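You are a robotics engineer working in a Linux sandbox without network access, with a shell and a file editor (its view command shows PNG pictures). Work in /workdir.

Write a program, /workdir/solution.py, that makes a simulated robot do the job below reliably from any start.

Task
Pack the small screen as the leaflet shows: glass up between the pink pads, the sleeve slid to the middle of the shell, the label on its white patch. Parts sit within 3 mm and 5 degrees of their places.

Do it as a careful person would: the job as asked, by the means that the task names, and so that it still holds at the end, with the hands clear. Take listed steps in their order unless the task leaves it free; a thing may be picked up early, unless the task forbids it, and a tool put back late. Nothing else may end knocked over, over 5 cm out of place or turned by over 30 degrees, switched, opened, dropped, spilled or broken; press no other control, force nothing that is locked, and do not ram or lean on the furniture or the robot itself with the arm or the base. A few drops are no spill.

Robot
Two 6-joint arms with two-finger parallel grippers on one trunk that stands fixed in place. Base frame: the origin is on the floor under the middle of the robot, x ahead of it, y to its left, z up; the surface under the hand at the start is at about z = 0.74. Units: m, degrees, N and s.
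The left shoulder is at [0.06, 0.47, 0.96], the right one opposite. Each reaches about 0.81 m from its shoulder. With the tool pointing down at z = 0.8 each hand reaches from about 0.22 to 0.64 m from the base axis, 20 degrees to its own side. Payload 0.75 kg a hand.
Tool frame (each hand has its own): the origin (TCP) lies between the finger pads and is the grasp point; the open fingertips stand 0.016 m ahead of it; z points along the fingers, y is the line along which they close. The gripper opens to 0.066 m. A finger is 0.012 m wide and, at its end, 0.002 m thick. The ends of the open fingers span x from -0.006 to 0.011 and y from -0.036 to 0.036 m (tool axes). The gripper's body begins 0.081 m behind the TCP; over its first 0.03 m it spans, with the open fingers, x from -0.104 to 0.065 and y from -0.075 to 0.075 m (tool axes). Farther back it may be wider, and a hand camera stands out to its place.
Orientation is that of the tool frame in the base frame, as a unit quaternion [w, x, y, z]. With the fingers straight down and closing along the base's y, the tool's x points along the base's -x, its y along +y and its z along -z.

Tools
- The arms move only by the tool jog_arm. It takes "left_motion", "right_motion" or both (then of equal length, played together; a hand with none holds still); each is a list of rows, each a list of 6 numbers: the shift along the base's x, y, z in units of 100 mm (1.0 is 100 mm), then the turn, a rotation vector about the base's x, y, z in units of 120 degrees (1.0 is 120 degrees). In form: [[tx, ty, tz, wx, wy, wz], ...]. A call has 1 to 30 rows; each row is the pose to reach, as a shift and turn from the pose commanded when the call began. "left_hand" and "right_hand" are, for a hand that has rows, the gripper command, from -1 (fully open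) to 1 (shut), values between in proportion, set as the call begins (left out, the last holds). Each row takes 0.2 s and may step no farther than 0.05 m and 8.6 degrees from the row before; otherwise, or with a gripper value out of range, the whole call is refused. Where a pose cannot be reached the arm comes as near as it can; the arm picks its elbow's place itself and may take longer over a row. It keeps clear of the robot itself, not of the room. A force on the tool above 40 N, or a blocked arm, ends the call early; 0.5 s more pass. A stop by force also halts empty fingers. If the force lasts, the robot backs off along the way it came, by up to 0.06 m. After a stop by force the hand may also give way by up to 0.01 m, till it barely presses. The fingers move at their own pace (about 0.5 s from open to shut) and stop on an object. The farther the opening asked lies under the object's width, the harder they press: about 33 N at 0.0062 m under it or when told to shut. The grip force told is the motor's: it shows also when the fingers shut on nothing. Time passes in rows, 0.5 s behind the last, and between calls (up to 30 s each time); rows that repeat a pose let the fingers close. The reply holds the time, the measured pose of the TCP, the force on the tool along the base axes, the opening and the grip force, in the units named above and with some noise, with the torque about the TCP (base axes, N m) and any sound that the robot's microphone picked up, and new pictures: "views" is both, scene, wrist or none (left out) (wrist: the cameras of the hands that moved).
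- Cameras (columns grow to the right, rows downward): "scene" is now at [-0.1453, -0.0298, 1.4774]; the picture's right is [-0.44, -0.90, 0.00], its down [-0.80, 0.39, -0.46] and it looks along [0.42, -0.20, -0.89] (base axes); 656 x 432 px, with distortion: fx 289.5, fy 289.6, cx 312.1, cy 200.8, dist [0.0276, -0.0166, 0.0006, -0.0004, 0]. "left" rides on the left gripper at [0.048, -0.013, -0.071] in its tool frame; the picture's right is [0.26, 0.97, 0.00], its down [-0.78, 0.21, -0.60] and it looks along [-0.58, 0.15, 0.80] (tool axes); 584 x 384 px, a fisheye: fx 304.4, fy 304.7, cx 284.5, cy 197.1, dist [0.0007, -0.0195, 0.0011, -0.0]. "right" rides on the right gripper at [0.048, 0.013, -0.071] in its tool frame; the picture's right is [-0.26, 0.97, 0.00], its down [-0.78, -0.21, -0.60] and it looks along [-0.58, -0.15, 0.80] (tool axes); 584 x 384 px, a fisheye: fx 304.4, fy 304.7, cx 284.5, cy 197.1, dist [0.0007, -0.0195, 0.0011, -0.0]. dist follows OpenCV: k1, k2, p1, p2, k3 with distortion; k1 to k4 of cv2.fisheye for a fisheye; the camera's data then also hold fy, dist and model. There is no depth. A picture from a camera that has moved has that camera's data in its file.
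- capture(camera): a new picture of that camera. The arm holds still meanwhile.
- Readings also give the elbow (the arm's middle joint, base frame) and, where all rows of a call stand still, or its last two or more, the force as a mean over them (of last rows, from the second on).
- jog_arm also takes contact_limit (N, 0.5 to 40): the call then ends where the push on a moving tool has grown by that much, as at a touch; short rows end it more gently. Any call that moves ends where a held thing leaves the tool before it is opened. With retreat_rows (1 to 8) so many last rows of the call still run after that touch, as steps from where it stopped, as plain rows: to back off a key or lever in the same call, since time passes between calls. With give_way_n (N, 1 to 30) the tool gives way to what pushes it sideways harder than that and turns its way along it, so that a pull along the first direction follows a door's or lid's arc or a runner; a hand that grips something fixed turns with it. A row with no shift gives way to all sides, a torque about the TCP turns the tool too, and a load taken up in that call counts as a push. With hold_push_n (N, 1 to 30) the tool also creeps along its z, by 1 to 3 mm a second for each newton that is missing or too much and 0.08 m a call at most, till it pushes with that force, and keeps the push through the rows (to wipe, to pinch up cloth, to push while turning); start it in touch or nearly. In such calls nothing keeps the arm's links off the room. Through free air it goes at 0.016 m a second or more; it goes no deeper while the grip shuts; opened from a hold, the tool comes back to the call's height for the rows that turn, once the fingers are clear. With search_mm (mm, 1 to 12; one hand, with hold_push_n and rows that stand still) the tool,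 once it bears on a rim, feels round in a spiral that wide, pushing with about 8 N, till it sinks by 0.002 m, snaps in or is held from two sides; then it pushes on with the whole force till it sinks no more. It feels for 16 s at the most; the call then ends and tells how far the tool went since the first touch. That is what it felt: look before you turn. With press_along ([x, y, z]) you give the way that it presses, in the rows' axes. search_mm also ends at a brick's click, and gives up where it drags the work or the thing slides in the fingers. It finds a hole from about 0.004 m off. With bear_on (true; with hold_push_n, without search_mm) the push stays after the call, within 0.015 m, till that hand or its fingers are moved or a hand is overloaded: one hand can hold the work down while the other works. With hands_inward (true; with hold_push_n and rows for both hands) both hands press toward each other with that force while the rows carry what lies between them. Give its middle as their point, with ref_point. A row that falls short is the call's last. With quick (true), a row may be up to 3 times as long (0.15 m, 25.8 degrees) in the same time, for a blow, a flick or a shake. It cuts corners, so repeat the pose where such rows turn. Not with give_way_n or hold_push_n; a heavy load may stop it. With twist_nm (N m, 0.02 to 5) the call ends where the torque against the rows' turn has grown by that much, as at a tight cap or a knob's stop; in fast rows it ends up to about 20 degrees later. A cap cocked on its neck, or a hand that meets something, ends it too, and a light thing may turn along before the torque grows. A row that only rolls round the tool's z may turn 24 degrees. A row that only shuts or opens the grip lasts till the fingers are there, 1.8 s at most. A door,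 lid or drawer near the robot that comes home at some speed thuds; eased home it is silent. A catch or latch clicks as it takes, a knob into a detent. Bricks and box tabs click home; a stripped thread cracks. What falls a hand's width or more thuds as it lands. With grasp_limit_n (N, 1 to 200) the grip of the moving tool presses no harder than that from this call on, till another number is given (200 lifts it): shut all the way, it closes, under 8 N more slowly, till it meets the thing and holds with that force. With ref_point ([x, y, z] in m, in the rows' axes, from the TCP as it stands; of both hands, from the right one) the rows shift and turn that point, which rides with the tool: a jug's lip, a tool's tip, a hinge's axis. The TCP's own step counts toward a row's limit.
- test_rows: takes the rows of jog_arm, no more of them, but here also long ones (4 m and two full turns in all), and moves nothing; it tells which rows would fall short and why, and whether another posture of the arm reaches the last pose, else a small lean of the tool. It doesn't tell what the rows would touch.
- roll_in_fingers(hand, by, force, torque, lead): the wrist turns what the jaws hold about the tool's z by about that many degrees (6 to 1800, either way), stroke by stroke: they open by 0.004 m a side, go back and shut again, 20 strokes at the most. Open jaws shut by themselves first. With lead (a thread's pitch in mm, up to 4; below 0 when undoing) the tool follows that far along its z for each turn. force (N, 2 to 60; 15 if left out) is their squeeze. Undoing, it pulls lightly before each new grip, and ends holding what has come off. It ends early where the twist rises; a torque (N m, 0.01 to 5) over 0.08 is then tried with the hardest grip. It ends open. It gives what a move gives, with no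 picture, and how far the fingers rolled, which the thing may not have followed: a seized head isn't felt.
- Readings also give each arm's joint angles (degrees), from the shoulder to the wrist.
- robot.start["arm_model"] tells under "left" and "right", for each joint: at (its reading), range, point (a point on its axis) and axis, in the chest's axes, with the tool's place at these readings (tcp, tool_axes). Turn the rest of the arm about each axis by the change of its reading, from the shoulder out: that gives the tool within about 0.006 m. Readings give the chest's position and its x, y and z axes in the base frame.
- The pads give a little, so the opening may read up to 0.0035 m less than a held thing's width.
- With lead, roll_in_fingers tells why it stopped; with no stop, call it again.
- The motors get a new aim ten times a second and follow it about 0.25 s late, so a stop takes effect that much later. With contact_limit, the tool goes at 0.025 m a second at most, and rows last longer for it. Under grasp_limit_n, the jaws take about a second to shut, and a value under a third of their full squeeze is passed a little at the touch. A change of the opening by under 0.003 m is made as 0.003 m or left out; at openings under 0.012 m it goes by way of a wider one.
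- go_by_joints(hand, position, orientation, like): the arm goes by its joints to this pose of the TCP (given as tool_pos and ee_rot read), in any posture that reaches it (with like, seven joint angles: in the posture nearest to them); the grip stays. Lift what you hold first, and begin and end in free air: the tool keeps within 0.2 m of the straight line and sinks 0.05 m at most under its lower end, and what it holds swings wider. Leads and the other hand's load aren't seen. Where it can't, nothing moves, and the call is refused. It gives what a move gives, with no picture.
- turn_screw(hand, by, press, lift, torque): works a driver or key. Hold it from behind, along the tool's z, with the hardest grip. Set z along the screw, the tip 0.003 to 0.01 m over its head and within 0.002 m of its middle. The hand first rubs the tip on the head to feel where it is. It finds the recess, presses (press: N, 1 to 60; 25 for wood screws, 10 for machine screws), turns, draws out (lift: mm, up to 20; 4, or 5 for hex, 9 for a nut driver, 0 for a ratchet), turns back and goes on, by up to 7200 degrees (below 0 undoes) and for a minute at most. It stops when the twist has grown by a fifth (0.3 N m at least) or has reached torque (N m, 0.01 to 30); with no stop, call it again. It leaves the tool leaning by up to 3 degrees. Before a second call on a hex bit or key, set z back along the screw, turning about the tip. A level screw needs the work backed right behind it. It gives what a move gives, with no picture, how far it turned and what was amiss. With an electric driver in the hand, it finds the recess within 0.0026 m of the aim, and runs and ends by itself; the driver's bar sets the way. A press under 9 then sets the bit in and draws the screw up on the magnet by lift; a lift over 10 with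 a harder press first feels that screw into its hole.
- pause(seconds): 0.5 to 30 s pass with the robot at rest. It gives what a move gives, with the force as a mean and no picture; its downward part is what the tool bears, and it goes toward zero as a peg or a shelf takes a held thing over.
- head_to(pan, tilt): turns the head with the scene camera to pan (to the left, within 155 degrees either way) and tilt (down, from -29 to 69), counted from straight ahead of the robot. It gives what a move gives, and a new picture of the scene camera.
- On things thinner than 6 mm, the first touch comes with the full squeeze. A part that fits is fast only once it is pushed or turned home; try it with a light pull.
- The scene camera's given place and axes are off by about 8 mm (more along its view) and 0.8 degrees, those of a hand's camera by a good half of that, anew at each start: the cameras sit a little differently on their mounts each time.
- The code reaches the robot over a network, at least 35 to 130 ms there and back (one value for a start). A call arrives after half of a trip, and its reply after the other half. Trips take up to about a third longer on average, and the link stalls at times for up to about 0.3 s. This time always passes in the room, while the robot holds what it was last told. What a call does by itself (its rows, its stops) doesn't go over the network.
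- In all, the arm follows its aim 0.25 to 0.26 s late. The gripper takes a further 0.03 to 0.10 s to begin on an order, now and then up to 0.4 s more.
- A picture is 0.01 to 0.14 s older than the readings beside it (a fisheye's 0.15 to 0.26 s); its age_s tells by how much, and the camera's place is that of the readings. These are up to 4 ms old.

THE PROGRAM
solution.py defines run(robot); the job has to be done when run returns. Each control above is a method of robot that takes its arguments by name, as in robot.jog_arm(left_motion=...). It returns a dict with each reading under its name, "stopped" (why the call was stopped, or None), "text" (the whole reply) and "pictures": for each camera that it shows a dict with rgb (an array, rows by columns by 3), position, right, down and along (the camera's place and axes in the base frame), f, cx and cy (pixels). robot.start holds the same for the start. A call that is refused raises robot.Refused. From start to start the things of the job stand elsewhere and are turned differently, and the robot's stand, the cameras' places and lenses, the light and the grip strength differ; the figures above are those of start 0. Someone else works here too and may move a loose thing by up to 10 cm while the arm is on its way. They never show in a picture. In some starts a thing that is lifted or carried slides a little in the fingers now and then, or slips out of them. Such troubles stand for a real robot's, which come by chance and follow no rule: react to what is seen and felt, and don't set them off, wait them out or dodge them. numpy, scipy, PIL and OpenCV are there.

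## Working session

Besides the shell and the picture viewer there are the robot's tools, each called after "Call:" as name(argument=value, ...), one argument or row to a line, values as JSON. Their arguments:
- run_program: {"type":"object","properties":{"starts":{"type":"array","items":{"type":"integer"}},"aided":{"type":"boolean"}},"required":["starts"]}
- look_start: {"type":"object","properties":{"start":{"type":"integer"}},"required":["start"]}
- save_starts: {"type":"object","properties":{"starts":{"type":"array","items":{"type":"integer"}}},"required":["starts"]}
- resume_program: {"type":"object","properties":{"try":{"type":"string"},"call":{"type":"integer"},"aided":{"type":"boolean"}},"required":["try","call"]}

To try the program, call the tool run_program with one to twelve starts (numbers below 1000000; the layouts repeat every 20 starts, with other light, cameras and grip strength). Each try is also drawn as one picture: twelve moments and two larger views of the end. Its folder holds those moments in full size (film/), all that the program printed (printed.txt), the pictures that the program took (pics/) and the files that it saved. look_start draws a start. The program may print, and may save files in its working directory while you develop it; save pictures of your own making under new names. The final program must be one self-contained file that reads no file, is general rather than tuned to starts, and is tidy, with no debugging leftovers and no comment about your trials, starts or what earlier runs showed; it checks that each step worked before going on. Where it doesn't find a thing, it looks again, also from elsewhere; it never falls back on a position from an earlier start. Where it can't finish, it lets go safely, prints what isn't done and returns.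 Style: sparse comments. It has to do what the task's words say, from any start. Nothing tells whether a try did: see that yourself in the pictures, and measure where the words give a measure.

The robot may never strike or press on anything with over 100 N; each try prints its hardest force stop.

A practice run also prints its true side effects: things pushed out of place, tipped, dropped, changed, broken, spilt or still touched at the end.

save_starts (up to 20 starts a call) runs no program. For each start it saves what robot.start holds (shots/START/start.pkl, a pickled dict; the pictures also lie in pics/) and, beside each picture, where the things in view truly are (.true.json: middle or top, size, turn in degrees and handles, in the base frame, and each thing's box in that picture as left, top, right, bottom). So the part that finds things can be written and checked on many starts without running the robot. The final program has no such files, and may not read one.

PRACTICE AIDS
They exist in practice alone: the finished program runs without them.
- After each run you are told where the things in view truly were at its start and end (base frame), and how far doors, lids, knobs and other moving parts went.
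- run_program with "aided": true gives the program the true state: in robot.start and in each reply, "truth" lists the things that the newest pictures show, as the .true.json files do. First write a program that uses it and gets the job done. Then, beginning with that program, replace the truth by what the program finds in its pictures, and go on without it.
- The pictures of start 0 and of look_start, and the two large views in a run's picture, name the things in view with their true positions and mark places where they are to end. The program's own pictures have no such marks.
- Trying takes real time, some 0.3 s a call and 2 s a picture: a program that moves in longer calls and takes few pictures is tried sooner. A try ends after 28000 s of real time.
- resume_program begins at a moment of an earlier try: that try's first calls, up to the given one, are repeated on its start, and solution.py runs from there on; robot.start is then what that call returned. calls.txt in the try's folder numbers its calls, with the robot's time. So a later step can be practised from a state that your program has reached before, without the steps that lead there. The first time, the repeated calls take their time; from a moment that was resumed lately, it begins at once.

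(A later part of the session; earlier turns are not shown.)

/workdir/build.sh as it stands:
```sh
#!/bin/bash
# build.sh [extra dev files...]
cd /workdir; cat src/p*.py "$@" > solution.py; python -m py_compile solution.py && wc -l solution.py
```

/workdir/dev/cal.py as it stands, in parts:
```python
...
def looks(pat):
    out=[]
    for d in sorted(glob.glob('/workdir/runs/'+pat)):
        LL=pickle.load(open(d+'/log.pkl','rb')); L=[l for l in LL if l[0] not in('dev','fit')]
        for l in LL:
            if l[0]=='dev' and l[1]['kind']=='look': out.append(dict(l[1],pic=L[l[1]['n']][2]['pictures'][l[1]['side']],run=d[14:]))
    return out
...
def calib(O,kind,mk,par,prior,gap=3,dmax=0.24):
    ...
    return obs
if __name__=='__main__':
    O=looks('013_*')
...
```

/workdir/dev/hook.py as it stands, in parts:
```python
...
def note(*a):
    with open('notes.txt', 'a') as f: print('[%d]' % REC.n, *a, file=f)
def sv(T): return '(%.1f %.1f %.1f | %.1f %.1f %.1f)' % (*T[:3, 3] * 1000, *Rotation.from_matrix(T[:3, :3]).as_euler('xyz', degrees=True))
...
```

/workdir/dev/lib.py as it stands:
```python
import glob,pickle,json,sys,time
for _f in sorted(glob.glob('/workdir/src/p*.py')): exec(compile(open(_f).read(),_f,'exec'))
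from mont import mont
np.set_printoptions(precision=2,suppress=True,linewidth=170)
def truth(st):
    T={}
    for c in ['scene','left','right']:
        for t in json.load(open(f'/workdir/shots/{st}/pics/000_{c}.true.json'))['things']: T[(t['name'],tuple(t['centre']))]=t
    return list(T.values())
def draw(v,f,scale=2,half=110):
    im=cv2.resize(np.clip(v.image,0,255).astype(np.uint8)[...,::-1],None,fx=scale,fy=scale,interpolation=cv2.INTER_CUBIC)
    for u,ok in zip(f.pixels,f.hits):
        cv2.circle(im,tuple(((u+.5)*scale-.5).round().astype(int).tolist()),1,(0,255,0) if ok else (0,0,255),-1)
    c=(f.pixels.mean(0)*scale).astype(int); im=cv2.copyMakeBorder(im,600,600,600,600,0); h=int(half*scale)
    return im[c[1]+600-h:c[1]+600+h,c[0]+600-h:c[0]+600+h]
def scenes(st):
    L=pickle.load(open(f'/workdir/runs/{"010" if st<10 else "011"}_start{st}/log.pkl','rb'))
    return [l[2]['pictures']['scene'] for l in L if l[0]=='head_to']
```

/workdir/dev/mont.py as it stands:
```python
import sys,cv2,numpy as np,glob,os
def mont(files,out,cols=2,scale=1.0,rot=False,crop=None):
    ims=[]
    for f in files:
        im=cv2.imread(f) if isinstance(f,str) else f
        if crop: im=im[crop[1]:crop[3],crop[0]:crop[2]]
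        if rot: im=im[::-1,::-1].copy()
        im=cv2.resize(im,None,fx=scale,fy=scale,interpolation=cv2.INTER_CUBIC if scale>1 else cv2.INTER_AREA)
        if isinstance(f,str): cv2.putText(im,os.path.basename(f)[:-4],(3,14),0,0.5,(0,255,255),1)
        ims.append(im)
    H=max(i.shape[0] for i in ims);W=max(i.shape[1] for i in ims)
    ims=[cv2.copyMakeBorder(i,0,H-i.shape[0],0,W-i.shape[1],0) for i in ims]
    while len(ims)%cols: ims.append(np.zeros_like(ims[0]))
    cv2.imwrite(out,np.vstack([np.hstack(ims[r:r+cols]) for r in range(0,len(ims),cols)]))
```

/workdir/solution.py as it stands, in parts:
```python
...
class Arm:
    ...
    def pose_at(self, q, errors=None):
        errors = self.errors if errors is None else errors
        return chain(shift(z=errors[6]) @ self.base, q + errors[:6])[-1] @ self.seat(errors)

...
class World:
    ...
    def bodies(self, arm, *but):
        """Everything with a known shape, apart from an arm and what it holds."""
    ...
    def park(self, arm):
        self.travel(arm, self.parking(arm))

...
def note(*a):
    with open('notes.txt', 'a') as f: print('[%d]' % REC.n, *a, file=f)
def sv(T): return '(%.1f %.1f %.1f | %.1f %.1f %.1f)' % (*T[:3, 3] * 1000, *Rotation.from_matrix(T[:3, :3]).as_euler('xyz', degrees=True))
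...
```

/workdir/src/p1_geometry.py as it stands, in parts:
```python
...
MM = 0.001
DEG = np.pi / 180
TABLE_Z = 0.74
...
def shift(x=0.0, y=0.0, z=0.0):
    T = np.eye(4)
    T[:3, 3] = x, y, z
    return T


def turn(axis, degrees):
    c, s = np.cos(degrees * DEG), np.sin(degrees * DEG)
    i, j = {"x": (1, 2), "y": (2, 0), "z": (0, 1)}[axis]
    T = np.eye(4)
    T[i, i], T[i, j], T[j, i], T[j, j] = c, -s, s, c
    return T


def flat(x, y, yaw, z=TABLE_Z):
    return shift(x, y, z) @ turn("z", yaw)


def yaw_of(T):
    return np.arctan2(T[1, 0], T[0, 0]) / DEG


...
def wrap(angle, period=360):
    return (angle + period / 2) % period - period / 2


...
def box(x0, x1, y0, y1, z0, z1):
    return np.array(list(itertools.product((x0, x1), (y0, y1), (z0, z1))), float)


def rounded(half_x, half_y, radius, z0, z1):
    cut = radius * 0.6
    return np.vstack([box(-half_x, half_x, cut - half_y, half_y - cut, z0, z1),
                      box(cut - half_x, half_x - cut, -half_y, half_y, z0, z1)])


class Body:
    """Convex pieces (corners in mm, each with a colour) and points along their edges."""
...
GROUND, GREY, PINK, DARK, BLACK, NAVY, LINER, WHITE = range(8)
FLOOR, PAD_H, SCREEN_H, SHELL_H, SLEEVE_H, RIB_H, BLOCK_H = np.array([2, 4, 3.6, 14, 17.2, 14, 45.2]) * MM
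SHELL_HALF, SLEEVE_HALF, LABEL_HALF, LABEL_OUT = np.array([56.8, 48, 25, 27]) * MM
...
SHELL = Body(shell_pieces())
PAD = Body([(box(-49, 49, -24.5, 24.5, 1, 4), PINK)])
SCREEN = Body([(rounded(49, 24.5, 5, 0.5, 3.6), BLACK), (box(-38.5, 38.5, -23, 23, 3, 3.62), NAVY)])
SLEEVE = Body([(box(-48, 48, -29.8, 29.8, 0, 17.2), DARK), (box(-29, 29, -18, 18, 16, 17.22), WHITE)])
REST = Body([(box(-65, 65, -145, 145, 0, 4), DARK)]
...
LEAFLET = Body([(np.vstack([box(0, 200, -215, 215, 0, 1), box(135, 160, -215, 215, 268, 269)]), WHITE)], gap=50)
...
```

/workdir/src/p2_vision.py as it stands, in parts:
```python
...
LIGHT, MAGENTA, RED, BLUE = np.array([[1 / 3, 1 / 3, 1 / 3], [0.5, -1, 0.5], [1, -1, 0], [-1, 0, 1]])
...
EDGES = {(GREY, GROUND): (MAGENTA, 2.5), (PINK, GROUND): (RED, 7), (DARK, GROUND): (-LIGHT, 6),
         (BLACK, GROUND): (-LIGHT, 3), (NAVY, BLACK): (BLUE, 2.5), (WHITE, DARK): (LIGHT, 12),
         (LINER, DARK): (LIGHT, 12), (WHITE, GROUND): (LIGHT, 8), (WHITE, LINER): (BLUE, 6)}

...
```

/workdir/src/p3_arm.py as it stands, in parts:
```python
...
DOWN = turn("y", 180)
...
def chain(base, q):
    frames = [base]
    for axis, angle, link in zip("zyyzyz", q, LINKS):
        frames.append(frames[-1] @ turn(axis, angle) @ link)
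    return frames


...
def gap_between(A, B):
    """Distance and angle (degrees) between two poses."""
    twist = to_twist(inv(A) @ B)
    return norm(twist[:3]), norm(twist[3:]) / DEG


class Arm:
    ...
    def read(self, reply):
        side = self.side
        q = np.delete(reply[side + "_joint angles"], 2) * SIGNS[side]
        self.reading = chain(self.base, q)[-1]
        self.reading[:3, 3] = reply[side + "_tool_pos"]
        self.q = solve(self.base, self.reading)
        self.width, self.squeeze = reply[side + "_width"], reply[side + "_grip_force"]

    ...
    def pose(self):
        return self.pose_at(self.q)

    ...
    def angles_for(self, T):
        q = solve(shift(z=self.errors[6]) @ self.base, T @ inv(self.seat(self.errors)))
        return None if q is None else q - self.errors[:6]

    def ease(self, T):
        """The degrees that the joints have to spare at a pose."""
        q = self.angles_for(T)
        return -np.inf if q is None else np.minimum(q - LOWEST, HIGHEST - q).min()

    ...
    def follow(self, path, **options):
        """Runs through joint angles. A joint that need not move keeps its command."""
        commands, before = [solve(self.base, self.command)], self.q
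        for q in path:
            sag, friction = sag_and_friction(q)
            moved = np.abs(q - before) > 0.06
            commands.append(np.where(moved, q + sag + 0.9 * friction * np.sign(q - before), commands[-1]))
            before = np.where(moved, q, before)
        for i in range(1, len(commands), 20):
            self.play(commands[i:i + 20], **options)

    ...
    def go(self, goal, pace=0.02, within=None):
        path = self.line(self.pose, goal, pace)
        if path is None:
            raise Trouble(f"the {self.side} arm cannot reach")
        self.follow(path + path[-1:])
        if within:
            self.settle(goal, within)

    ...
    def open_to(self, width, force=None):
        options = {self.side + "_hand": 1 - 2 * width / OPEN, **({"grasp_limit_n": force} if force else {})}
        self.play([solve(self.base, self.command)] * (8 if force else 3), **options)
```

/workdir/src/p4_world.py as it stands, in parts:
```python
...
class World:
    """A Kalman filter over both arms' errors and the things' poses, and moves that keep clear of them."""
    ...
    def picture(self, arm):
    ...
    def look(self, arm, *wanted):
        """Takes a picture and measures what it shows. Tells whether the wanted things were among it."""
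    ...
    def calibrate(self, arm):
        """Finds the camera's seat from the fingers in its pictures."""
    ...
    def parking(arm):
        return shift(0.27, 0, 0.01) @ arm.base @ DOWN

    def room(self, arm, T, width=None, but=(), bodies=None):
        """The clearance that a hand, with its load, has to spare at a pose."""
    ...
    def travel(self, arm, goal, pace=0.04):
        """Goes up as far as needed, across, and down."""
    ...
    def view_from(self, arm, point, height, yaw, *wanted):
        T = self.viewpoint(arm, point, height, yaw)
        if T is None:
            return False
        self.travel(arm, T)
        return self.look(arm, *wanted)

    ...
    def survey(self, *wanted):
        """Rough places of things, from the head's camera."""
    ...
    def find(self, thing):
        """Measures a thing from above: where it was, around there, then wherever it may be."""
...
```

View /workdir/v/a.png

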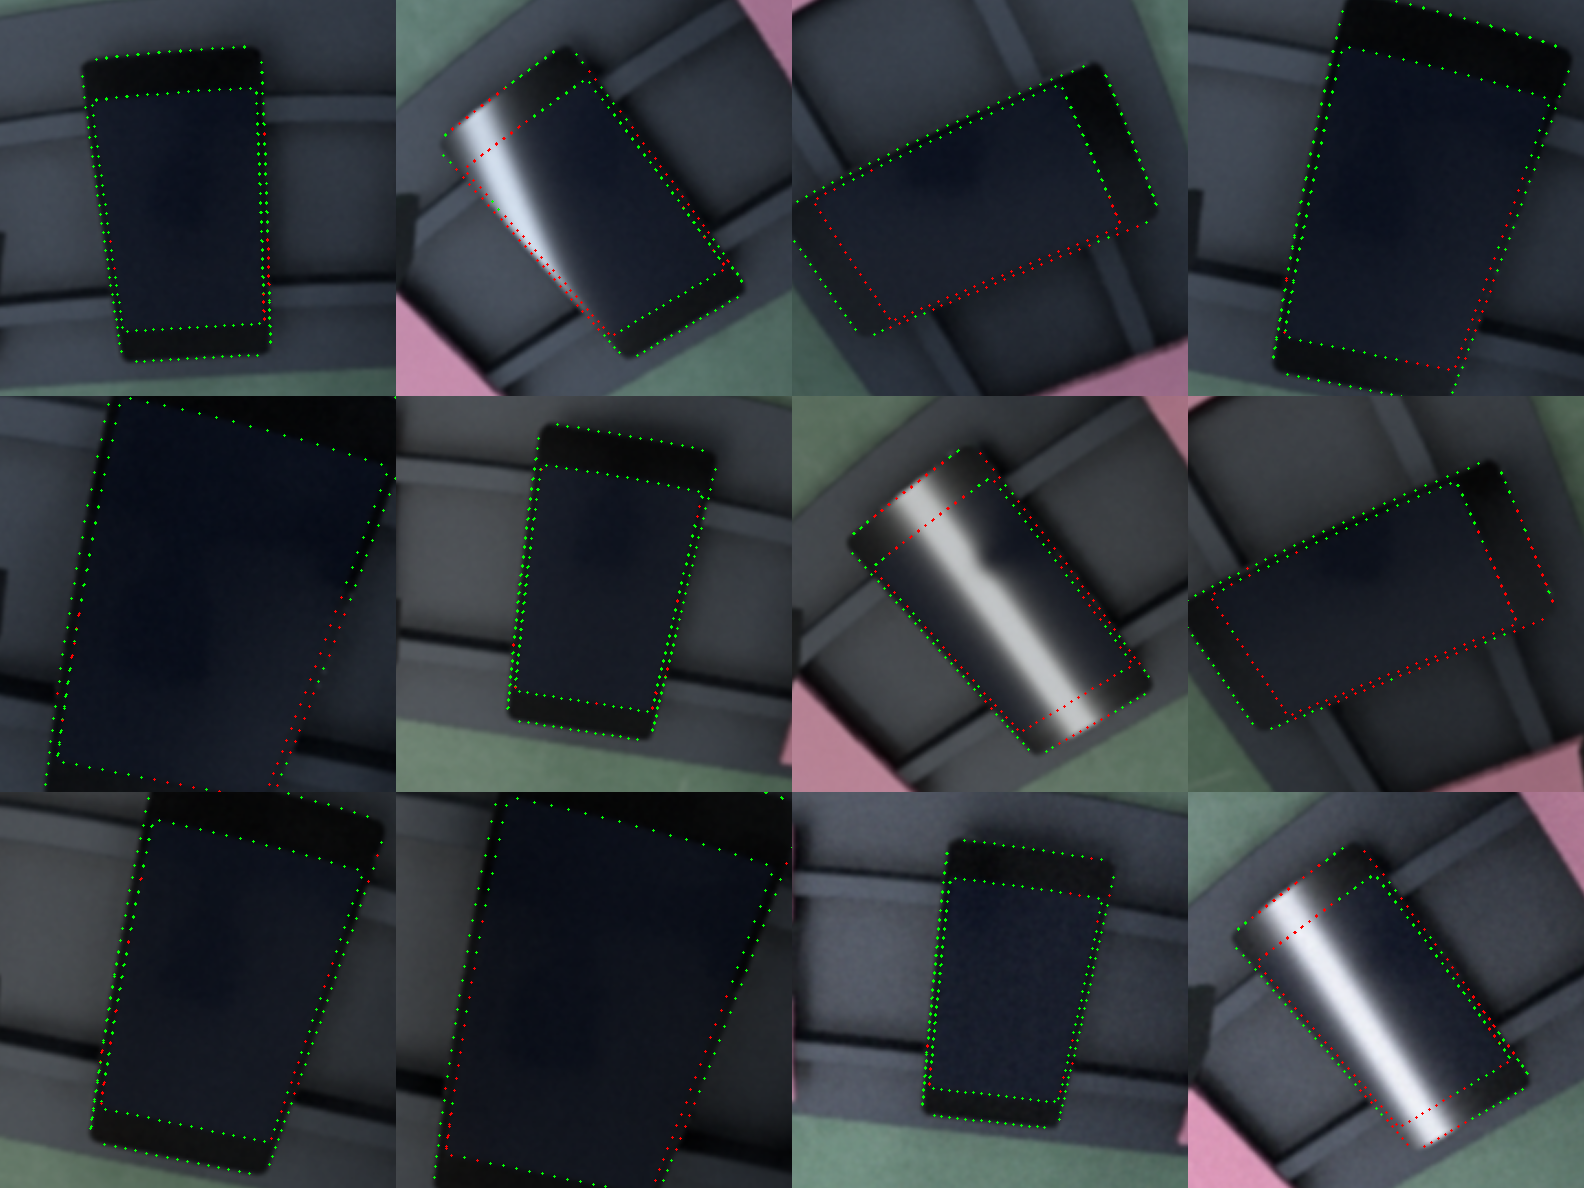

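```bash
cd /workdir && python - <<'E'
s=open('src/p1_geometry.py').read()
s=s.replace("PAD = Body([(box(-49, 49, -24.5, 24.5, 1, 4), PINK)])","PAD = Body([(box(-49, 49, -24.55, 24.55, 2, 4), PINK)])")
s=s.replace("SCREEN = Body([(rounded(49, 24.5, 5, 0.5, 3.6), BLACK), (box(-38.5, 38.5, -23, 23, 3, 3.62), NAVY)])","SCREEN = Body([(rounded(49, 24.4, 5, 2.8, 3.6), BLACK), (box(-37.3, 37.3, -24.42, 24.42, 2.78, 3.62), NAVY)])")
s=s.replace("SLEEVE = Body([(box(-48, 48, -29.8, 29.8, 0, 17.2), DARK), (box(-29, 29, -18, 18, 16, 17.22), WHITE)])","SLEEVE = Body([(box(-48, 48, -29.85, 29.85, 0, 17.1), DARK), (box(-28.9, 28.9, -18.05, 18.05, 16, 17.12), WHITE)])")
open('src/p1_geometry.py','w').write(s)
s=open('src/p2_vision.py').read()
s=s.replace("(BLACK, GROUND): (-LIGHT, 3), (NAVY, BLACK): (BLUE, 2.5), (WHITE, DARK): (LIGHT, 12),\n         (LINER","(BLACK, GROUND): (-LIGHT, 3), (NAVY, GROUND): (-LIGHT, 3), (NAVY, BLACK): (BLUE, 2),\n         (WHITE, DARK): (LIGHT, 12), (LINER")
open('src/p2_vision.py','w').write(s)
E
cd dev && cat > c3.py <<'E'
from cal import *
O=looks('01[23]_*')
def scr(L=49,W=24.4,r=5,z0=2.8,a=37.3): return [(rounded(L,W,r,z0,3.6),BLACK),(box(-a,a,-W-.02,W+.02,z0-.02,3.62),NAVY)]
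obs=calib(O,'screen',scr,dict(L=49,W=24.4,r=5,z0=2.8,a=37.3),dict(W=1,a=2))
print([(round(float(o['f'].quality),2)) for o in obs])
print(np.array([(o['o']['cam']@o['T'])[2,3]*1000 for o in obs]).reshape(-1,5))
E
python c3.py
cat > fake.py <<'E'
from lib import *
class FakeRobot:
    def __init__(s,st): s.start=pickle.load(open(f'/workdir/shots/{st}/start.pkl','rb'))
    def go_by_joints(s,**k): return s.start
def all_truth(st):
    import re
    T={}
    for t in truth(st): T.setdefault(t['name'],[]).append(t)
    return T
def fake_world(st):
    w=World(FakeRobot(st)); T=all_truth(st); th=w.things
    def P(t,z=TABLE_Z,dy=0): return flat(t['centre'][0],t['centre'][1],t['yaw']+dy,z)
    th['shell'].pose=P(T['moulded screen shell'][0]); th['sleeve'].pose=P(T['card sleeve'][0]); th['block'].pose=P(T['label block'][0],dy=90)
    s=T['small phone screen'][0]; th['screen'].pose=P(s,0.754); th['rest'].pose=P(s)
    th['first pad'].pose=th['screen'].pose@shift(y=-0.095); th['second pad'].pose=th['screen'].pose@shift(y=0.095)
    if 'sleeve leaflet' in T: w.fixed.append((LEAFLET,P(T['sleeve leaflet'][0],dy=90)@shift(-0.0965)))
    for a in w.arms: a.q=a.angles_for(w.parking(a))
    return w
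E
cat > r1.py <<'E'
from fake import *
def pinch(beta,gamma,flip):
    return shift(-38*MM,0,45.5*MM)@turn('z',gamma)@turn('y',90+beta)@turn('z',90*flip)
for st in range(20):
    try: w=fake_world(st)
    except Exception as e: print(st,'?',repr(e)); continue
    B=w.things['block'].pose; a=w.right; row=''
    for gamma in (0,20,40,60):
        row+=' |'
        for beta in (30,40,50,60,70,80):
            e=[(a.ease(B@pinch(beta,gamma,f)),w.room(a,B@pinch(beta,gamma,f),0.03,(w.things['block'],))) for f in (1,-1)]
            row+=' '+''.join('+' if x>2 and r>0 else ('r' if x>2 else '.') for x,r in e)
    print('%2d'%st,B[:2,3],'%4.0f'%yaw_of(B),row,len(w.fixed))
print(pinch(40,0,1).round(2))
E
python r1.py
```

```text
30 25 [0.84 0.16] 0.51 {'L': 49.0, 'W': 24.4, 'r': 5.0, 'z0': 2.8, 'a': 37.3}
30 26 [0.82 0.16] 0.5 {'L': 49.0, 'W': 24.4, 'r': 5.0, 'z0': 2.8, 'a': 37.3}
30 26 [0.82 0.15] 0.5 {'L': 49.0, 'W': 24.41, 'r': 5.0, 'z0': 2.8, 'a': 37.3}
30 26 [0.82 0.15] 0.5 {'L': 49.0, 'W': 24.41, 'r': 5.0, 'z0': 2.8, 'a': 37.3}
30 26 [0.82 0.15] 0.5 {'L': 49.0, 'W': 24.41, 'r': 5.0, 'z0': 2.8, 'a': 37.3}
[0.87, 0.37, 0.72, 0.89, 0.84, 0.95, 0.5, 0.6, 0.93, 0.91, 0.94, 0.44, 0.71, 0.95, 0.94, 0.93, 0.48, 0.67, 0.95, 0.91, 0.81, 0.51, 0.67, 0.94, 0.91, 0.78, 0.38, 0.75, 0.94, 0.89]
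[[752.72 751.11 753.08 752.47 752.68]
 [752.89 752.95 752.76 752.63 752.64]
 [752.48 752.87 752.74 752.8  752.49]
 [752.93 753.54 752.49 752.71 752.65]
 [753.12 752.96 752.92 752.79 752.64]
 [751.89 747.91 752.49 752.79 752.78]]
 0 [ 0.32 -0.39]   20  | .. .. .. .. .. ++ | .. .. r. +r .. ++ | +r +r +r +r ++ ++ | +r +r ++ ++ ++ +. 2
 1 [ 0.46 -0.36]   -2  | .. .. .+ .. ++ ++ | .. .. .. .. ++ ++ | .. .. ++ +. ++ ++ | ++ ++ ++ ++ +. ++ 2
 2 [ 0.44 -0.42]   11  | .. .. .. .. .. ++ | .. .. ++ ++ ++ ++ | ++ ++ ++ ++ +. ++ | ++ ++ ++ ++ ++ +. 2
 3 [ 0.59 -0.33]    8  | .. .. .. ++ ++ ++ | .. .. .. ++ ++ ++ | ++ ++ ++ ++ ++ ++ | ++ ++ ++ +. ++ ++ 1
 4 [ 0.34 -0.38]  -10  | rr rr rr ++ .+ ++ | .. .. .. .. .. ++ | .. .. .. .. .. ++ | rr +r +r ++ +. ++ 2
 5 [ 0.42 -0.41]    7  | .. .. .. .. .. ++ | .. .. .. .. +. ++ | ++ ++ ++ ++ +. ++ | ++ ++ ++ ++ +. ++ 2
 6 [ 0.33 -0.39]    1  | .. .. .. rr .. ++ | .. .. .. .. .. ++ | rr r. +. ++ .. ++ | +r +r +r ++ ++ ++ 2
 7 [ 0.48 -0.22]   38  | .. .. .. .. ++ ++ | ++ ++ ++ +. ++ ++ | ++ ++ ++ +. ++ ++ | ++ ++ ++ ++ +. +. 2
 8 [ 0.47 -0.28]    5  | .. .. ++ .+ ++ ++ | .. .. .. .. ++ ++ | .. .. ++ .. ++ ++ | ++ ++ ++ +. ++ ++ 2
 9 [ 0.36 -0.33]  -11  | rr ++ ++ ++ .+ ++ | .. .. .. ++ .+ ++ | .. .. .. .. .. ++ | .. .. .. ++ .. ++ 2
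10 [ 0.44 -0.38]  -25  | ++ ++ ++ ++ .+ ++ | .. .. ++ ++ ++ ++ | .. .. .. .. .. ++ | .. .. .. .. ++ ++ 2
11 [ 0.36 -0.47]  -11  | .. .. .. .. .. ++ | .. .. .. .. .. ++ | rr rr ++ ++ +. ++ | +r +r ++ ++ ++ ++ 2
12 [ 0.55 -0.32]  -34  | rr ++ ++ .+ .+ ++ | rr ++ ++ .+ ++ ++ | .. .. .. ++ ++ ++ | .. .. .. .. ++ ++ 2
13 [ 0.37 -0.42]  -18  | r+ r+ ++ ++ .+ ++ | .. .. .. .. .. ++ | .. .. .. .. .. ++ | +r ++ ++ ++ +. ++ 2
14 [ 0.52 -0.25]    8  | .. .. ++ ++ ++ ++ | .. .. .. .. ++ ++ | .. +. ++ ++ ++ ++ | ++ ++ ++ +. ++ ++ 2
15 [ 0.48 -0.39]    8  | .. .. .. .. ++ ++ | .. .. +. .. ++ ++ | ++ ++ ++ ++ ++ ++ | ++ ++ ++ ++ +. ++ 2
16 [ 0.37 -0.4 ]  -21  | r+ ++ ++ ++ .+ ++ | .. .. .. ++ .. ++ | .. .. .. .. .. ++ | .. .. +. ++ +. ++ 2
17 [ 0.37 -0.41]   -5  | .. .. .. ++ .. ++ | .. .. .. .. .. ++ | .. .. .. ++ .. ++ | +r ++ ++ ++ +. ++ 2
18 [ 0.34 -0.32]   37  | .. .. .. .. .. ++ | +r +r ++ ++ +. ++ | +r ++ ++ ++ +. ++ | ++ ++ ++ ++ ++ +. 2
19 [ 0.48 -0.48]    1  | .. .. .. .. ++ ++ | .. .. ++ ++ ++ ++ | ++ ++ ++ ++ +. ++ | ++ ++ ++ ++ +. +. 2
[[-0.    0.64  0.77 -0.04]
 [ 1.    0.    0.    0.  ]
 [-0.    0.77 -0.64  0.05]
 [ 0.    0.    0.    1.  ]]
```

```bash
cd /workdir && python -c "
import pickle
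s=pickle.load(open('shots/0/start.pkl','rb'))
for side in ('left','right'): print(s['arm_model'][side]['range'])
"
cat > dev/x2.py <<'E'


def pinch(beta,gamma,flip):
    return shift(-38*MM,0,45.8*MM)@turn('z',gamma)@turn('y',90+beta)@turn('z',90*flip)
def snap(w,tag):
    a=w.right
    a.picture(); w.left.picture(); note('snap',tag,sv(a.pose),'w %.1f f %.1f'%(a.width*1000,a.squeeze))
def watch(w,point,yaw=-60,dist=0.13,lean=45):
    a=w.left
    for d in (0,0.03,0.06,0.09,0.12,0.15):
        for y in (yaw,yaw-15,yaw+15,yaw-30):
            T=shift(*point)@turn('z',y)@turn('y',-lean)@shift(-0.35*(dist+d),0,dist+d)@DOWN
            if a.ease(T)>3 and w.room(a,T)>0.015: w.travel(a,T); return
    note('no watch')
def run(robot):
    w=World(robot); T=w.things; a=w.right
    for x in w.arms: w.calibrate(x)
    w.survey(*T.values())
    B=T['block']; S=T['sleeve']
    for t in (S,B):
        w.find(t)
        for h,dy in ((0.1,-50),(0.09,50),(0.05,0)):
            w.view_from(a,t.pose[:3,3]+[0,0,t.body.corners[:,2].max()],h,wrap(yaw_of(t.pose),180)+dy,t)
    beta=40; P=pinch(beta,0,1)
    a.open_to(0.034)
    watch(w,B.pose[:3,3]+[0,0,0.045])
    w.travel(a,B.pose@P@shift(z=-0.04)); w.look(a,B); snap(w,'before')
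    a.go(B.pose@P@shift(z=-0.015),0.01); w.look(a,B)
    a.go(B.pose@P,0.006,0.5*MM); snap(w,'around')
    a.open_to(0.012); snap(w,'half')
    a.open_to(0,20); snap(w,'shut')
    w.left_B=B
    for s in (10,20,30,40,55):
        a.go(B.pose@shift(0.45*s*MM,0,0.89*s*MM)@P,0.004); snap(w,'peel %d'%s)
    Q=S.pose if abs(wrap(yaw_of(S.pose)))<90 else S.pose@turn('z',180)
    Q=Q@shift(LABEL_OUT,0,SLEEVE_H-BLOCK_H)
    w.travel(a,Q@shift(5*MM,0,45*MM)@P,0.02); watch(w,S.pose[:3,3]+[0,0,0.02]); snap(w,'over')
    a.go(Q@shift(8.4*MM,0,28*MM)@P,0.006,0.5*MM); snap(w,'near')
    for th in (40,30,20,10,4):
        a.go(Q@shift(36*MM*(1-np.cos(th*DEG)),0,36*MM*np.sin(th*DEG))@P,0.004); snap(w,'lay %d'%th)
    a.open_to(0.006); snap(w,'open')
    for d in (5,12,20,35):
        a.go(Q@shift(-d*MM,0,(3+d*0.2)*MM)@P,0.004); snap(w,'back %d'%d)
    w.travel(w.left,w.parking(w.left)); w.view_from(a,S.pose[:3,3]+[0,0,0.017],0.05,0,S)
E
./build.sh dev/x2.py dev/hook.py
```

```text
[[-175.0, 175.0], [-104.0, 70.0], [0.0, 0.0], [2.0, 178.0], [-175.0, 175.0], [-105.0, 126.0], [-175.0, 175.0]]
[[-175.0, 175.0], [-104.0, 70.0], [0.0, 0.0], [2.0, 178.0], [-175.0, 175.0], [-105.0, 126.0], [-175.0, 175.0]]
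994 solution.py
```

Call:
run_program(
  starts=[12],
)

```text
start 12: the program ran to its end; ended at 68 s after 41 calls; force stops 0; side effects: none; picture: runs/014_start12/film.png
truly, at the start (base frame, m): moulded screen shell middle [0.382, -0.034, 0.747], turned 167.0 degrees; foam pad middle [0.336, 0.126, 0.756], turned 3.0 degrees; small phone screen middle [0.33, 0.221, 0.756], turned 3.0 degrees; foam pad middle [0.325, 0.316, 0.756], turned 3.0 degrees; card sleeve middle [0.43, -0.217, 0.749], turned -169.0 degrees; sleeve label middle [0.53, -0.309, 0.785], turned -34.0 degrees; label block middle [0.552, -0.324, 0.762], turned -124.0 degrees; ribbed pad rest middle [0.33, 0.221, 0.747], turned -87.0 degrees; sleeve leaflet middle [0.631, 0.078, 0.873], turned -70.0 degrees
truly, at the end (base frame, m): moulded screen shell middle [0.382, -0.034, 0.747], turned 167.0 degrees; foam pad middle [0.336, 0.126, 0.756], turned 3.0 degrees; small phone screen middle [0.33, 0.221, 0.756], turned 3.0 degrees; foam pad middle [0.325, 0.316, 0.756], turned 3.0 degrees; card sleeve middle [0.43, -0.217, 0.749], turned -169.0 degrees; sleeve label middle [0.53, -0.309, 0.785], turned -34.0 degrees; label block middle [0.552, -0.324, 0.762], turned -124.0 degrees; sleeve leaflet middle [0.631, 0.078, 0.873], turned -70.0 degrees; ribbed pad rest middle [0.33, 0.221, 0.747], turned -87.0 degrees
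Traceback (most recent call last):
  File "solution.py", line 992, in run
    try: _run(REC)
         ~~~~^^^^^
  File "solution.py", line 933, in run
    w.travel(a,B.pose@P@shift(z=-0.04)); w.look(a,B); snap(w,'before')
    ~~~~~~~~^^^^^^^^^^^^^^^^^^^^^^^^^^^
  File "solution.py", line 851, in travel
    raise Trouble(f"the {arm.side} arm has no free way")
<run_path>.Trouble: the right arm has no free way
```

```bash
cd /workdir && ls runs/014_start12 && cat > dev/replay.py <<'E'
# replay(run) -> (globals, locals of frames at the exception or at call n)
import pickle,glob,sys,os,numpy as np,tempfile
class End(BaseException): pass
class Play:
    Refused=type('Refused',(Exception,),{})
    def __init__(s,L,stop): s.L=L; s.start=L[0][2]; s.n=0; s.stop=stop
    def __getattr__(s,name):
        def f(**k):
            s.n+=1
            if s.n>=min(len(s.L),s.stop): raise End('end of log at %d %s'%(s.n,name))
            if s.L[s.n][0]!=name: raise End('diverged at %d: %s vs %s'%(s.n,name,s.L[s.n][0]))
            return s.L[s.n][2]
        return f
def replay(pat,stop=10**9,src=None):
    d=glob.glob('/workdir/runs/'+pat)[0]
    L=[l for l in pickle.load(open(d+'/log.pkl','rb')) if l[0] not in('dev','fit')]
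    src=src or (d+'/program.py' if os.path.exists(d+'/program.py') else '/workdir/solution.py')
    G={'__name__':'sol'}; exec(compile(open(src).read(),src,'exec'),G)
    cwd=os.getcwd(); os.makedirs('/tmp/rp',exist_ok=True); os.chdir('/tmp/rp'); open('notes.txt','w').close()
    np.set_printoptions(precision=2,suppress=True,linewidth=170)
    G['REC']=G['Rec'](Play(L,stop)); loc={}
    try: G['_run'](G['REC'])
    except (End,Exception) as e:
        print(repr(e)); tb=sys.exc_info()[2]
        while tb: loc[tb.tb_frame.f_code.co_name]=dict(tb.tb_frame.f_locals); tb=tb.tb_next
    return G,loc
E
cd dev && cat > d1.py <<'E'
from replay import *
G,loc=replay('014_start12'); globals().update(G)
t=loc['travel']; w=t['self']; a=t['arm']
print(sv(t['start']),sv(t['goal']),a.q,a.angles_for(t['goal']))
for q in t['path'] or []: T=a.pose_at(q); print(q,round(w.room(a,T)*1000,1),round(a.ease(T),1))
print(w.room(a,t['goal']),[sv(T) for b,T in w.bodies(a)])
E
python d1.py
```

```text
calls.txt
film
film.png
fits.pkl
log.pkl
notes.txt
pics
printed.txt
solution.py
Trouble('the right arm has no free way')
(537.6 -312.2 836.9 | 179.9 0.2 146.5) (494.0 -283.4 811.5 | 130.0 0.0 56.7) [17.53 36.84 74.82 -0.1  68.64 51.33] [  42.48   32.43  107.69  -70.11   53.04 -141.62]
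[17.57 31.11 60.64 -0.15 88.55 51.05] 79.9 30.6
[17.67 31.09 60.67 -0.34 88.54 50.33] 79.5 30.7
[17.83 31.06 60.72 -0.65 88.52 49.16] 78.8 30.7
[18.06 31.02 60.79 -1.08 88.49 47.56] 78.0 30.8
[18.34 30.97 60.88 -1.61 88.45 45.54] 77.4 30.9
[18.69 30.91 61.   -2.25 88.4  43.12] 77.3 31.0
[19.08 30.83 61.15 -2.99 88.34 40.32] 77.3 31.2
[19.53 30.73 61.34 -3.82 88.25 37.15] 77.4 31.3
[20.03 30.62 61.57 -4.74 88.14 33.64] 72.8 31.6
[20.57 30.49 61.86 -5.74 88.   29.8 ] 68.1 31.9
[21.16 30.34 62.19 -6.82 87.83 25.64] 65.0 32.2
[21.79 30.17 62.59 -7.97 87.63 21.2 ] 62.0 32.6
[22.45 29.97 63.06 -9.19 87.39 16.48] 57.5 33.1
[ 23.15  29.75  63.6  -10.47  87.1   11.51] 54.5 33.6
[ 23.88  29.5   64.21 -11.81  86.77   6.3 ] 53.9 34.2
[ 24.64  29.22  64.91 -13.19  86.39   0.89] 53.2 34.9
[ 25.42  28.91  65.68 -14.62  85.97  -4.72] 49.2 35.7
[ 26.22  28.57  66.55 -16.09  85.49 -10.5 ] 42.9 36.5
[ 27.04  28.2   67.49 -17.59  84.96 -16.44] 39.4 37.0
[ 27.86  27.81  68.52 -19.13  84.38 -22.5 ] 35.9 37.6
[ 28.69  27.38  69.63 -20.68  83.75 -28.68] 33.5 38.3
[ 29.52  26.93  70.81 -22.26  83.08 -34.94] 22.6 38.9
[ 30.34  26.45  72.06 -23.86  82.36 -41.27] 14.0 39.6
[ 31.16  25.95  73.37 -25.46  81.6  -47.65] 1.7 40.4
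[ 31.97  25.43  74.74 -27.08  80.81 -54.06] -6.7 41.2
[ 32.75  24.89  76.15 -28.7   79.99 -60.47] -6.7 42.0
[ 33.52  24.34  77.6  -30.31  79.14 -66.88] -5.6 42.7
[ 34.27  23.78  79.07 -31.93  78.27 -73.26] -5.4 43.2
[ 34.99  23.21  80.55 -33.54  77.39 -79.58] -4.7 43.8
[ 35.69  22.64  82.05 -35.13  76.5  -85.84] -2.8 44.4
[ 36.35  22.07  83.54 -36.71  75.6  -92.01] 4.1 44.9
[ 36.98  21.5   85.01 -38.27  74.7  -98.07] 8.4 45.5
[  37.57   20.94   86.47  -39.8    73.81 -104.  ] 12.3 46.1
[  38.13   20.39   87.89  -41.3    72.93 -109.79] 12.8 46.6
[  38.65   19.86   89.28  -42.77   72.06 -115.42] 21.9 47.1
[  39.14   19.34   90.62  -44.2    71.21 -120.85] 28.0 47.7
[  39.59   18.83   91.9   -45.58   70.39 -126.08] 28.5 43.9
[  40.01   18.35   93.13  -46.91   69.59 -131.09] 27.4 38.9
[  40.39   17.89   94.3   -48.18   68.83 -135.85] 23.1 34.1
[  40.73   17.46   95.39  -49.38   68.11 -140.35] 17.6 29.7
[  41.05   17.05   96.42  -50.52   67.42 -144.56] 12.9 25.4
[  41.32   16.68   97.36  -51.58   66.78 -148.46] 10.3 21.5
[  41.57   16.33   98.22  -52.56   66.19 -152.04] 14.9 18.0
[  41.79   16.02   99.    -53.45   65.66 -155.27] 17.8 14.7
[  41.97   15.74   99.68  -54.24   65.18 -158.13] 18.8 11.9
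[  42.13   15.51  100.27  -54.92   64.77 -160.61] 22.1 9.4
[  42.25   15.31  100.76  -55.5    64.42 -162.69] 24.9 7.3
[  42.35   15.15  101.15  -55.96   64.14 -164.33] 27.2 5.7
[  42.42   15.03  101.44  -56.29   63.94 -165.53] 28.9 4.5
[  42.47   14.96  101.61  -56.5    63.81 -166.27] 29.9 3.7
[  42.48   14.94  101.67  -56.57   63.77 -166.52] 30.2 3.5
0.007323752188868613 ['(0.0 0.0 0.0 | 0.0 0.0 0.0)', '(540.0 60.0 740.0 | 0.0 0.0 20.0)', '(335.0 225.0 740.0 | 0.0 0.0 0.0)', '(551.3 -321.1 740.0 | -0.0 0.0 -33.3)', '(345.0 132.5 750.0 | 0.0 0.0 0.0)', '(335.0 325.0 750.0 | 0.0 0.0 6.0)', '(335.0 230.0 750.0 | 0.0 0.0 0.0)', '(387.5 -30.0 740.0 | 0.0 0.0 162.0)', '(428.4 -215.2 740.0 | -0.0 0.0 11.5)', '(445.2 -138.0 886.3 | -179.7 44.8 120.2)']
```

```bash
cd /workdir && sed -i "s#d+'/program.py' if os.path.exists(d+'/program.py')#d+'/solution.py' if os.path.exists(d+'/solution.py')#" dev/replay.py && python - <<'E'
s=open('dev/x2.py').read()
s=s.replace("""    watch(w,B.pose[:3,3]+[0,0,0.045])
    w.travel(a,B.pose@P@shift(z=-0.04)); w.look""","""    w.travel(a,B.pose@P@shift(z=-0.04))
    watch(w,B.pose[:3,3]+[0,0,0.045],-45); w.look""")
s=s.replace("w.travel(a,Q@shift(5*MM","w.park(w.left); w.travel(a,Q@shift(5*MM")
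open('dev/x2.py','w').write(s)
E
./build.sh dev/x2.py dev/hook.py
```

```text
994 solution.py
```

Call:
run_program(
  starts=[12],
)

```text
start 12: the program ran to its end; ended at 61 s after 39 calls; force stops 0; side effects: none; picture: runs/015_start12/film.png
truly, at the start (base frame, m): moulded screen shell middle [0.382, -0.034, 0.747], turned 167.0 degrees; foam pad middle [0.336, 0.126, 0.756], turned 3.0 degrees; small phone screen middle [0.33, 0.221, 0.756], turned 3.0 degrees; foam pad middle [0.325, 0.316, 0.756], turned 3.0 degrees; card sleeve middle [0.43, -0.217, 0.749], turned -169.0 degrees; sleeve label middle [0.53, -0.309, 0.785], turned -34.0 degrees; label block middle [0.552, -0.324, 0.762], turned -124.0 degrees; ribbed pad rest middle [0.33, 0.221, 0.747], turned -87.0 degrees; sleeve leaflet middle [0.631, 0.078, 0.873], turned -70.0 degrees
truly, at the end (base frame, m): moulded screen shell middle [0.382, -0.034, 0.747], turned 167.0 degrees; foam pad middle [0.336, 0.126, 0.756], turned 3.0 degrees; small phone screen middle [0.33, 0.221, 0.756], turned 3.0 degrees; foam pad middle [0.325, 0.316, 0.756], turned 3.0 degrees; card sleeve middle [0.43, -0.217, 0.749], turned -169.0 degrees; sleeve label middle [0.53, -0.309, 0.785], turned -34.0 degrees; label block middle [0.552, -0.324, 0.762], turned -124.0 degrees; ribbed pad rest middle [0.33, 0.221, 0.747], turned -87.0 degrees; sleeve leaflet middle [0.631, 0.078, 0.873], turned -70.0 degrees
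 go
    self.follow(path + path[-1:])
    ~~~~~~~~~~~^^^^^^^^^^^^^^^^^^
  File "solution.py", line 582, in follow
    self.play(commands[i:i + 20], **options)
    ~~~~~~~~~^^^^^^^^^^^^^^^^^^^^^^^^^^^^^^^
  File "solution.py", line 566, in play
    reply = self.robot.jog_arm(**{self.side + "_motion": np.array(rows).tolist()}, **options)
  File "solution.py", line 960, in f
    o = getattr(s.r, n)(**k); s.n += 1; LOG.append((n, k, o)); return o
           ~~~~~~~~~~~~^^
Refused: row 20 steps farther than a row can; nothing moved
```

```bash
cd /workdir && grep -v "^\[[0-9]*\]     " runs/015_start12/notes.txt | cut -c1-150; cat runs/015_start12/printed.txt | tail -5
```

```text
[20] look right ['sleeve'] ok (396.6 -213.8 849.5 | -179.9 0.6 -179.8) dq [ 0.02  0.1   0.03 -0.45 -0.47 -0.  ] z -0.1
[22] look right ['sleeve'] ok (405.7 -196.2 858.4 | 179.5 -0.3 141.2) dq [-0.07  0.1   0.03 -0.07 -0.65  0.07] z -0.1
[25] look right ['sleeve'] ok (416.3 -243.3 847.0 | 179.9 0.3 -118.8) dq [-0.12  0.09  0.02  0.04 -0.65  0.11] z -0.1
[27] look right ['sleeve'] ok (417.1 -220.2 808.7 | 179.8 0.3 -169.0) dq [-0.13  0.11  0.    0.05 -0.7   0.08] z -0.1
[29] look right ['block'] ok (521.0 -321.4 850.5 | -179.9 0.2 -179.8) dq [-0.12  0.2  -0.03 -0.01 -0.7   0.04] z 0.1
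[32] look right ['block'] ok (548.6 -293.4 887.1 | 179.8 0.1 95.9) dq [-0.18 -0.06  0.34  0.02 -0.78  0.24] z -0.0
[35] look right ['block'] ok (522.2 -332.6 875.8 | -180.0 -0.2 -163.8) dq [-0.12 -0.07  0.34 -0.02 -0.73  0.2 ] z -0.0
[37] look right ['block'] ok (538.2 -316.4 836.5 | 179.8 0.2 146.3) dq [ 0.08 -0.09  0.43 -0.02 -0.8   0.15] z 0.1
[38] Traceback (most recent call last):
  File "solution.py", line 992, in run
    try: _run(REC)
         ~~~~^^^^^
  File "solution.py", line 932, in run
    w.travel(a,B.pose@P@shift(z=-0.04))
    ~~~~~~~~^^^^^^^^^^^^^^^^^^^^^^^^^^^
  File "solution.py", line 849, in travel
    arm.go(T, pace)
    ~~~~~~^^^^^^^^^
  File "solution.py", line 603, in go
    self.follow(path + path[-1:])
    ~~~~~~~~~~~^^^^^^^^^^^^^^^^^^
  File "solution.py", line 582, in follow
    self.play(commands[i:i + 20], **options)
    ~~~~~~~~~^^^^^^^^^^^^^^^^^^^^^^^^^^^^^^^
  File "solution.py", line 566, in play
    reply = self.robot.jog_arm(**{self.side + "_motion": np.array(rows).tolist()}, **options)
  File "solution.py", line 960, in f
    o = getattr(s.r, n)(**k); s.n += 1; LOG.append((n, k, o)); return o
           ~~~~~~~~~~~~^^
Refused: row 20 steps farther than a row can; nothing moved

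           ~~~~~~~~~~~~^^
Refused: row 20 steps farther than a row can; nothing moved
```

```bash
cd /workdir && python - <<'E'
s=open('src/p3_arm.py').read()
s=s.replace("""            commands.append(np.where(moved, q + sag + 0.9 * friction * np.sign(q - before), commands[-1]))
""","""            command = np.where(moved, q + sag + 0.9 * friction * np.sign(q - before), commands[-1])
            distance, angle = gap_between(chain(self.base, commands[-1])[-1], chain(self.base, command)[-1])
            commands += list(np.linspace(commands[-1], command, 2 + int(max(distance / 0.045, angle / 7.5)))[1:])
""")
open('src/p3_arm.py','w').write(s)
E
./build.sh dev/x2.py dev/hook.py
```

```text
996 solution.py
```

Call:
run_program(
  starts=[12],
)

```text
start 12: the program ran to its end; ended at 192 s after 152 calls; force stops 0; side effects: pack label is still touched; picture: runs/016_start12/film.png
truly, at the start (base frame, m): moulded screen shell middle [0.382, -0.034, 0.747], turned 167.0 degrees; foam pad middle [0.336, 0.126, 0.756], turned 3.0 degrees; small phone screen middle [0.33, 0.221, 0.756], turned 3.0 degrees; foam pad middle [0.325, 0.316, 0.756], turned 3.0 degrees; card sleeve middle [0.43, -0.217, 0.749], turned -169.0 degrees; sleeve label middle [0.53, -0.309, 0.785], turned -34.0 degrees; label block middle [0.552, -0.324, 0.762], turned -124.0 degrees; ribbed pad rest middle [0.33, 0.221, 0.747], turned -87.0 degrees; sleeve leaflet middle [0.631, 0.078, 0.873], turned -70.0 degrees
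truly, at the end (base frame, m): moulded screen shell middle [0.382, -0.034, 0.747], turned 167.0 degrees; foam pad middle [0.336, 0.126, 0.756], turned 3.0 degrees; small phone screen middle [0.33, 0.221, 0.756], turned 3.0 degrees; foam pad middle [0.325, 0.316, 0.756], turned 3.0 degrees; card sleeve middle [0.407, -0.22, 0.783], turned -85.0 degrees; sleeve label middle [0.41, -0.207, 0.802], turned 107.0 degrees; label block middle [0.552, -0.324, 0.762], turned -124.0 degrees; ribbed pad rest middle [0.33, 0.221, 0.747], turned -87.0 degrees; sleeve leaflet middle [0.631, 0.078, 0.873], turned -70.0 degrees
```

```bash
cd /workdir && grep -v "^\[[0-9]*\]     " runs/016_start12/notes.txt | cut -c1-150 | tail -n +8
```

```text
[37] look right ['block'] ok (540.8 -322.9 836.8 | 179.9 0.4 145.6) dq [-0.71 -0.19  0.6   0.   -0.9  -0.  ] z 0.1
[46] look right ['block'] ok (498.7 -293.8 812.7 | 129.5 -0.3 54.6) dq [-0.68 -0.07 -0.07  0.05 -0.22  0.19] z -0.9
[48] snap before (498.7 -293.8 812.7 | 129.5 -0.3 54.6) w 33.9 f 0.1
[50] look right ['block'] ok (511.1 -302.1 795.5 | 129.8 -0.3 55.0) dq [-0.73 -0.03 -0.12  0.06 -0.2   0.19] z -0.9
[55] snap around (522.0 -309.5 785.4 | 130.1 0.2 55.3) w 33.9 f 0.1
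[58] snap half (522.7 -309.3 785.4 | 130.2 0.1 55.5) w 12.0 f 0.1
[61] snap shut (523.5 -310.0 787.5 | 130.1 -0.1 55.4) w 0.1 f 7.2
[64] snap peel 10 (525.9 -310.4 792.6 | 130.0 -0.1 55.2) w 0.1 f 7.3
[67] snap peel 20 (529.2 -313.8 802.1 | 130.0 -0.1 55.1) w 0.1 f 7.1
[70] snap peel 30 (532.6 -316.5 810.2 | 130.2 -0.0 55.3) w 0.1 f 6.8
[73] snap peel 40 (535.9 -318.6 820.5 | 130.2 -0.1 55.2) w 0.1 f 7.2
[76] snap peel 55 (541.3 -322.3 833.9 | 130.2 -0.1 55.1) w 0.1 f 7.2
[83] snap over (427.7 -224.7 801.4 | 130.0 0.3 99.9) w 0.1 f 7.1
[116] snap near (432.9 -222.0 787.3 | 129.8 -0.0 100.1) w 0.1 f 7.2
[119] snap lay 40 (432.2 -223.2 780.7 | 129.7 -0.3 99.9) w 0.1 f 6.9
[122] snap lay 30 (428.6 -224.5 776.0 | 130.1 -0.1 99.9) w 0.1 f 7.4
[125] snap lay 20 (425.5 -224.2 770.4 | 130.2 -0.0 99.9) w 0.1 f 7.1
[128] snap lay 10 (423.4 -225.9 762.6 | 130.5 0.2 99.9) w 0.1 f 7.0
[131] snap lay 4 (424.0 -223.3 759.9 | 130.3 -0.0 100.1) w 0.1 f 6.8
[134] snap open (425.2 -222.7 761.3 | 130.0 -0.2 99.9) w 6.2 f 0.1
[137] snap back 5 (419.9 -225.9 761.4 | 129.8 -0.2 100.1) w 6.1 f 0.0
[140] snap back 12 (411.3 -227.4 761.4 | 130.1 -0.0 99.9) w 6.2 f 0.1
[143] snap back 20 (403.9 -229.5 762.2 | 130.3 0.2 100.0) w 6.2 f 0.0
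[146] snap back 35 (390.2 -232.0 765.1 | 130.4 0.4 99.9) w 6.2 f 0.1
[152] look right ['sleeve'] MISSING q 0.29 n 113 (417.1 -221.4 807.4 | -180.0 0.1 -179.9) dq [-0.73 -0.03 -0.12  0.06 -0.2   0.19] z -0.9
```

```bash
cd /workdir/dev && python show.py 016_start12 54 57 60 63 66 69 75 82 115 118 124 130 133 136 139 145 s=1.6 c=4 crop=170,110,420,330 raw g=0.7 && python show.py 016_start12 55 58 61 64 67 70 76 83 116 119 125 131 134 137 140 146 s=2.4 c=4 crop=215,160,380,310 raw g=0.7 o=b
```

```text
[54, 57, 60, 63, 66, 69, 75, 82, 115, 118, 124, 130, 133, 136, 139, 145]
[55, 58, 61, 64, 67, 70, 76, 83, 116, 119, 125, 131, 134, 137, 140, 146]
```

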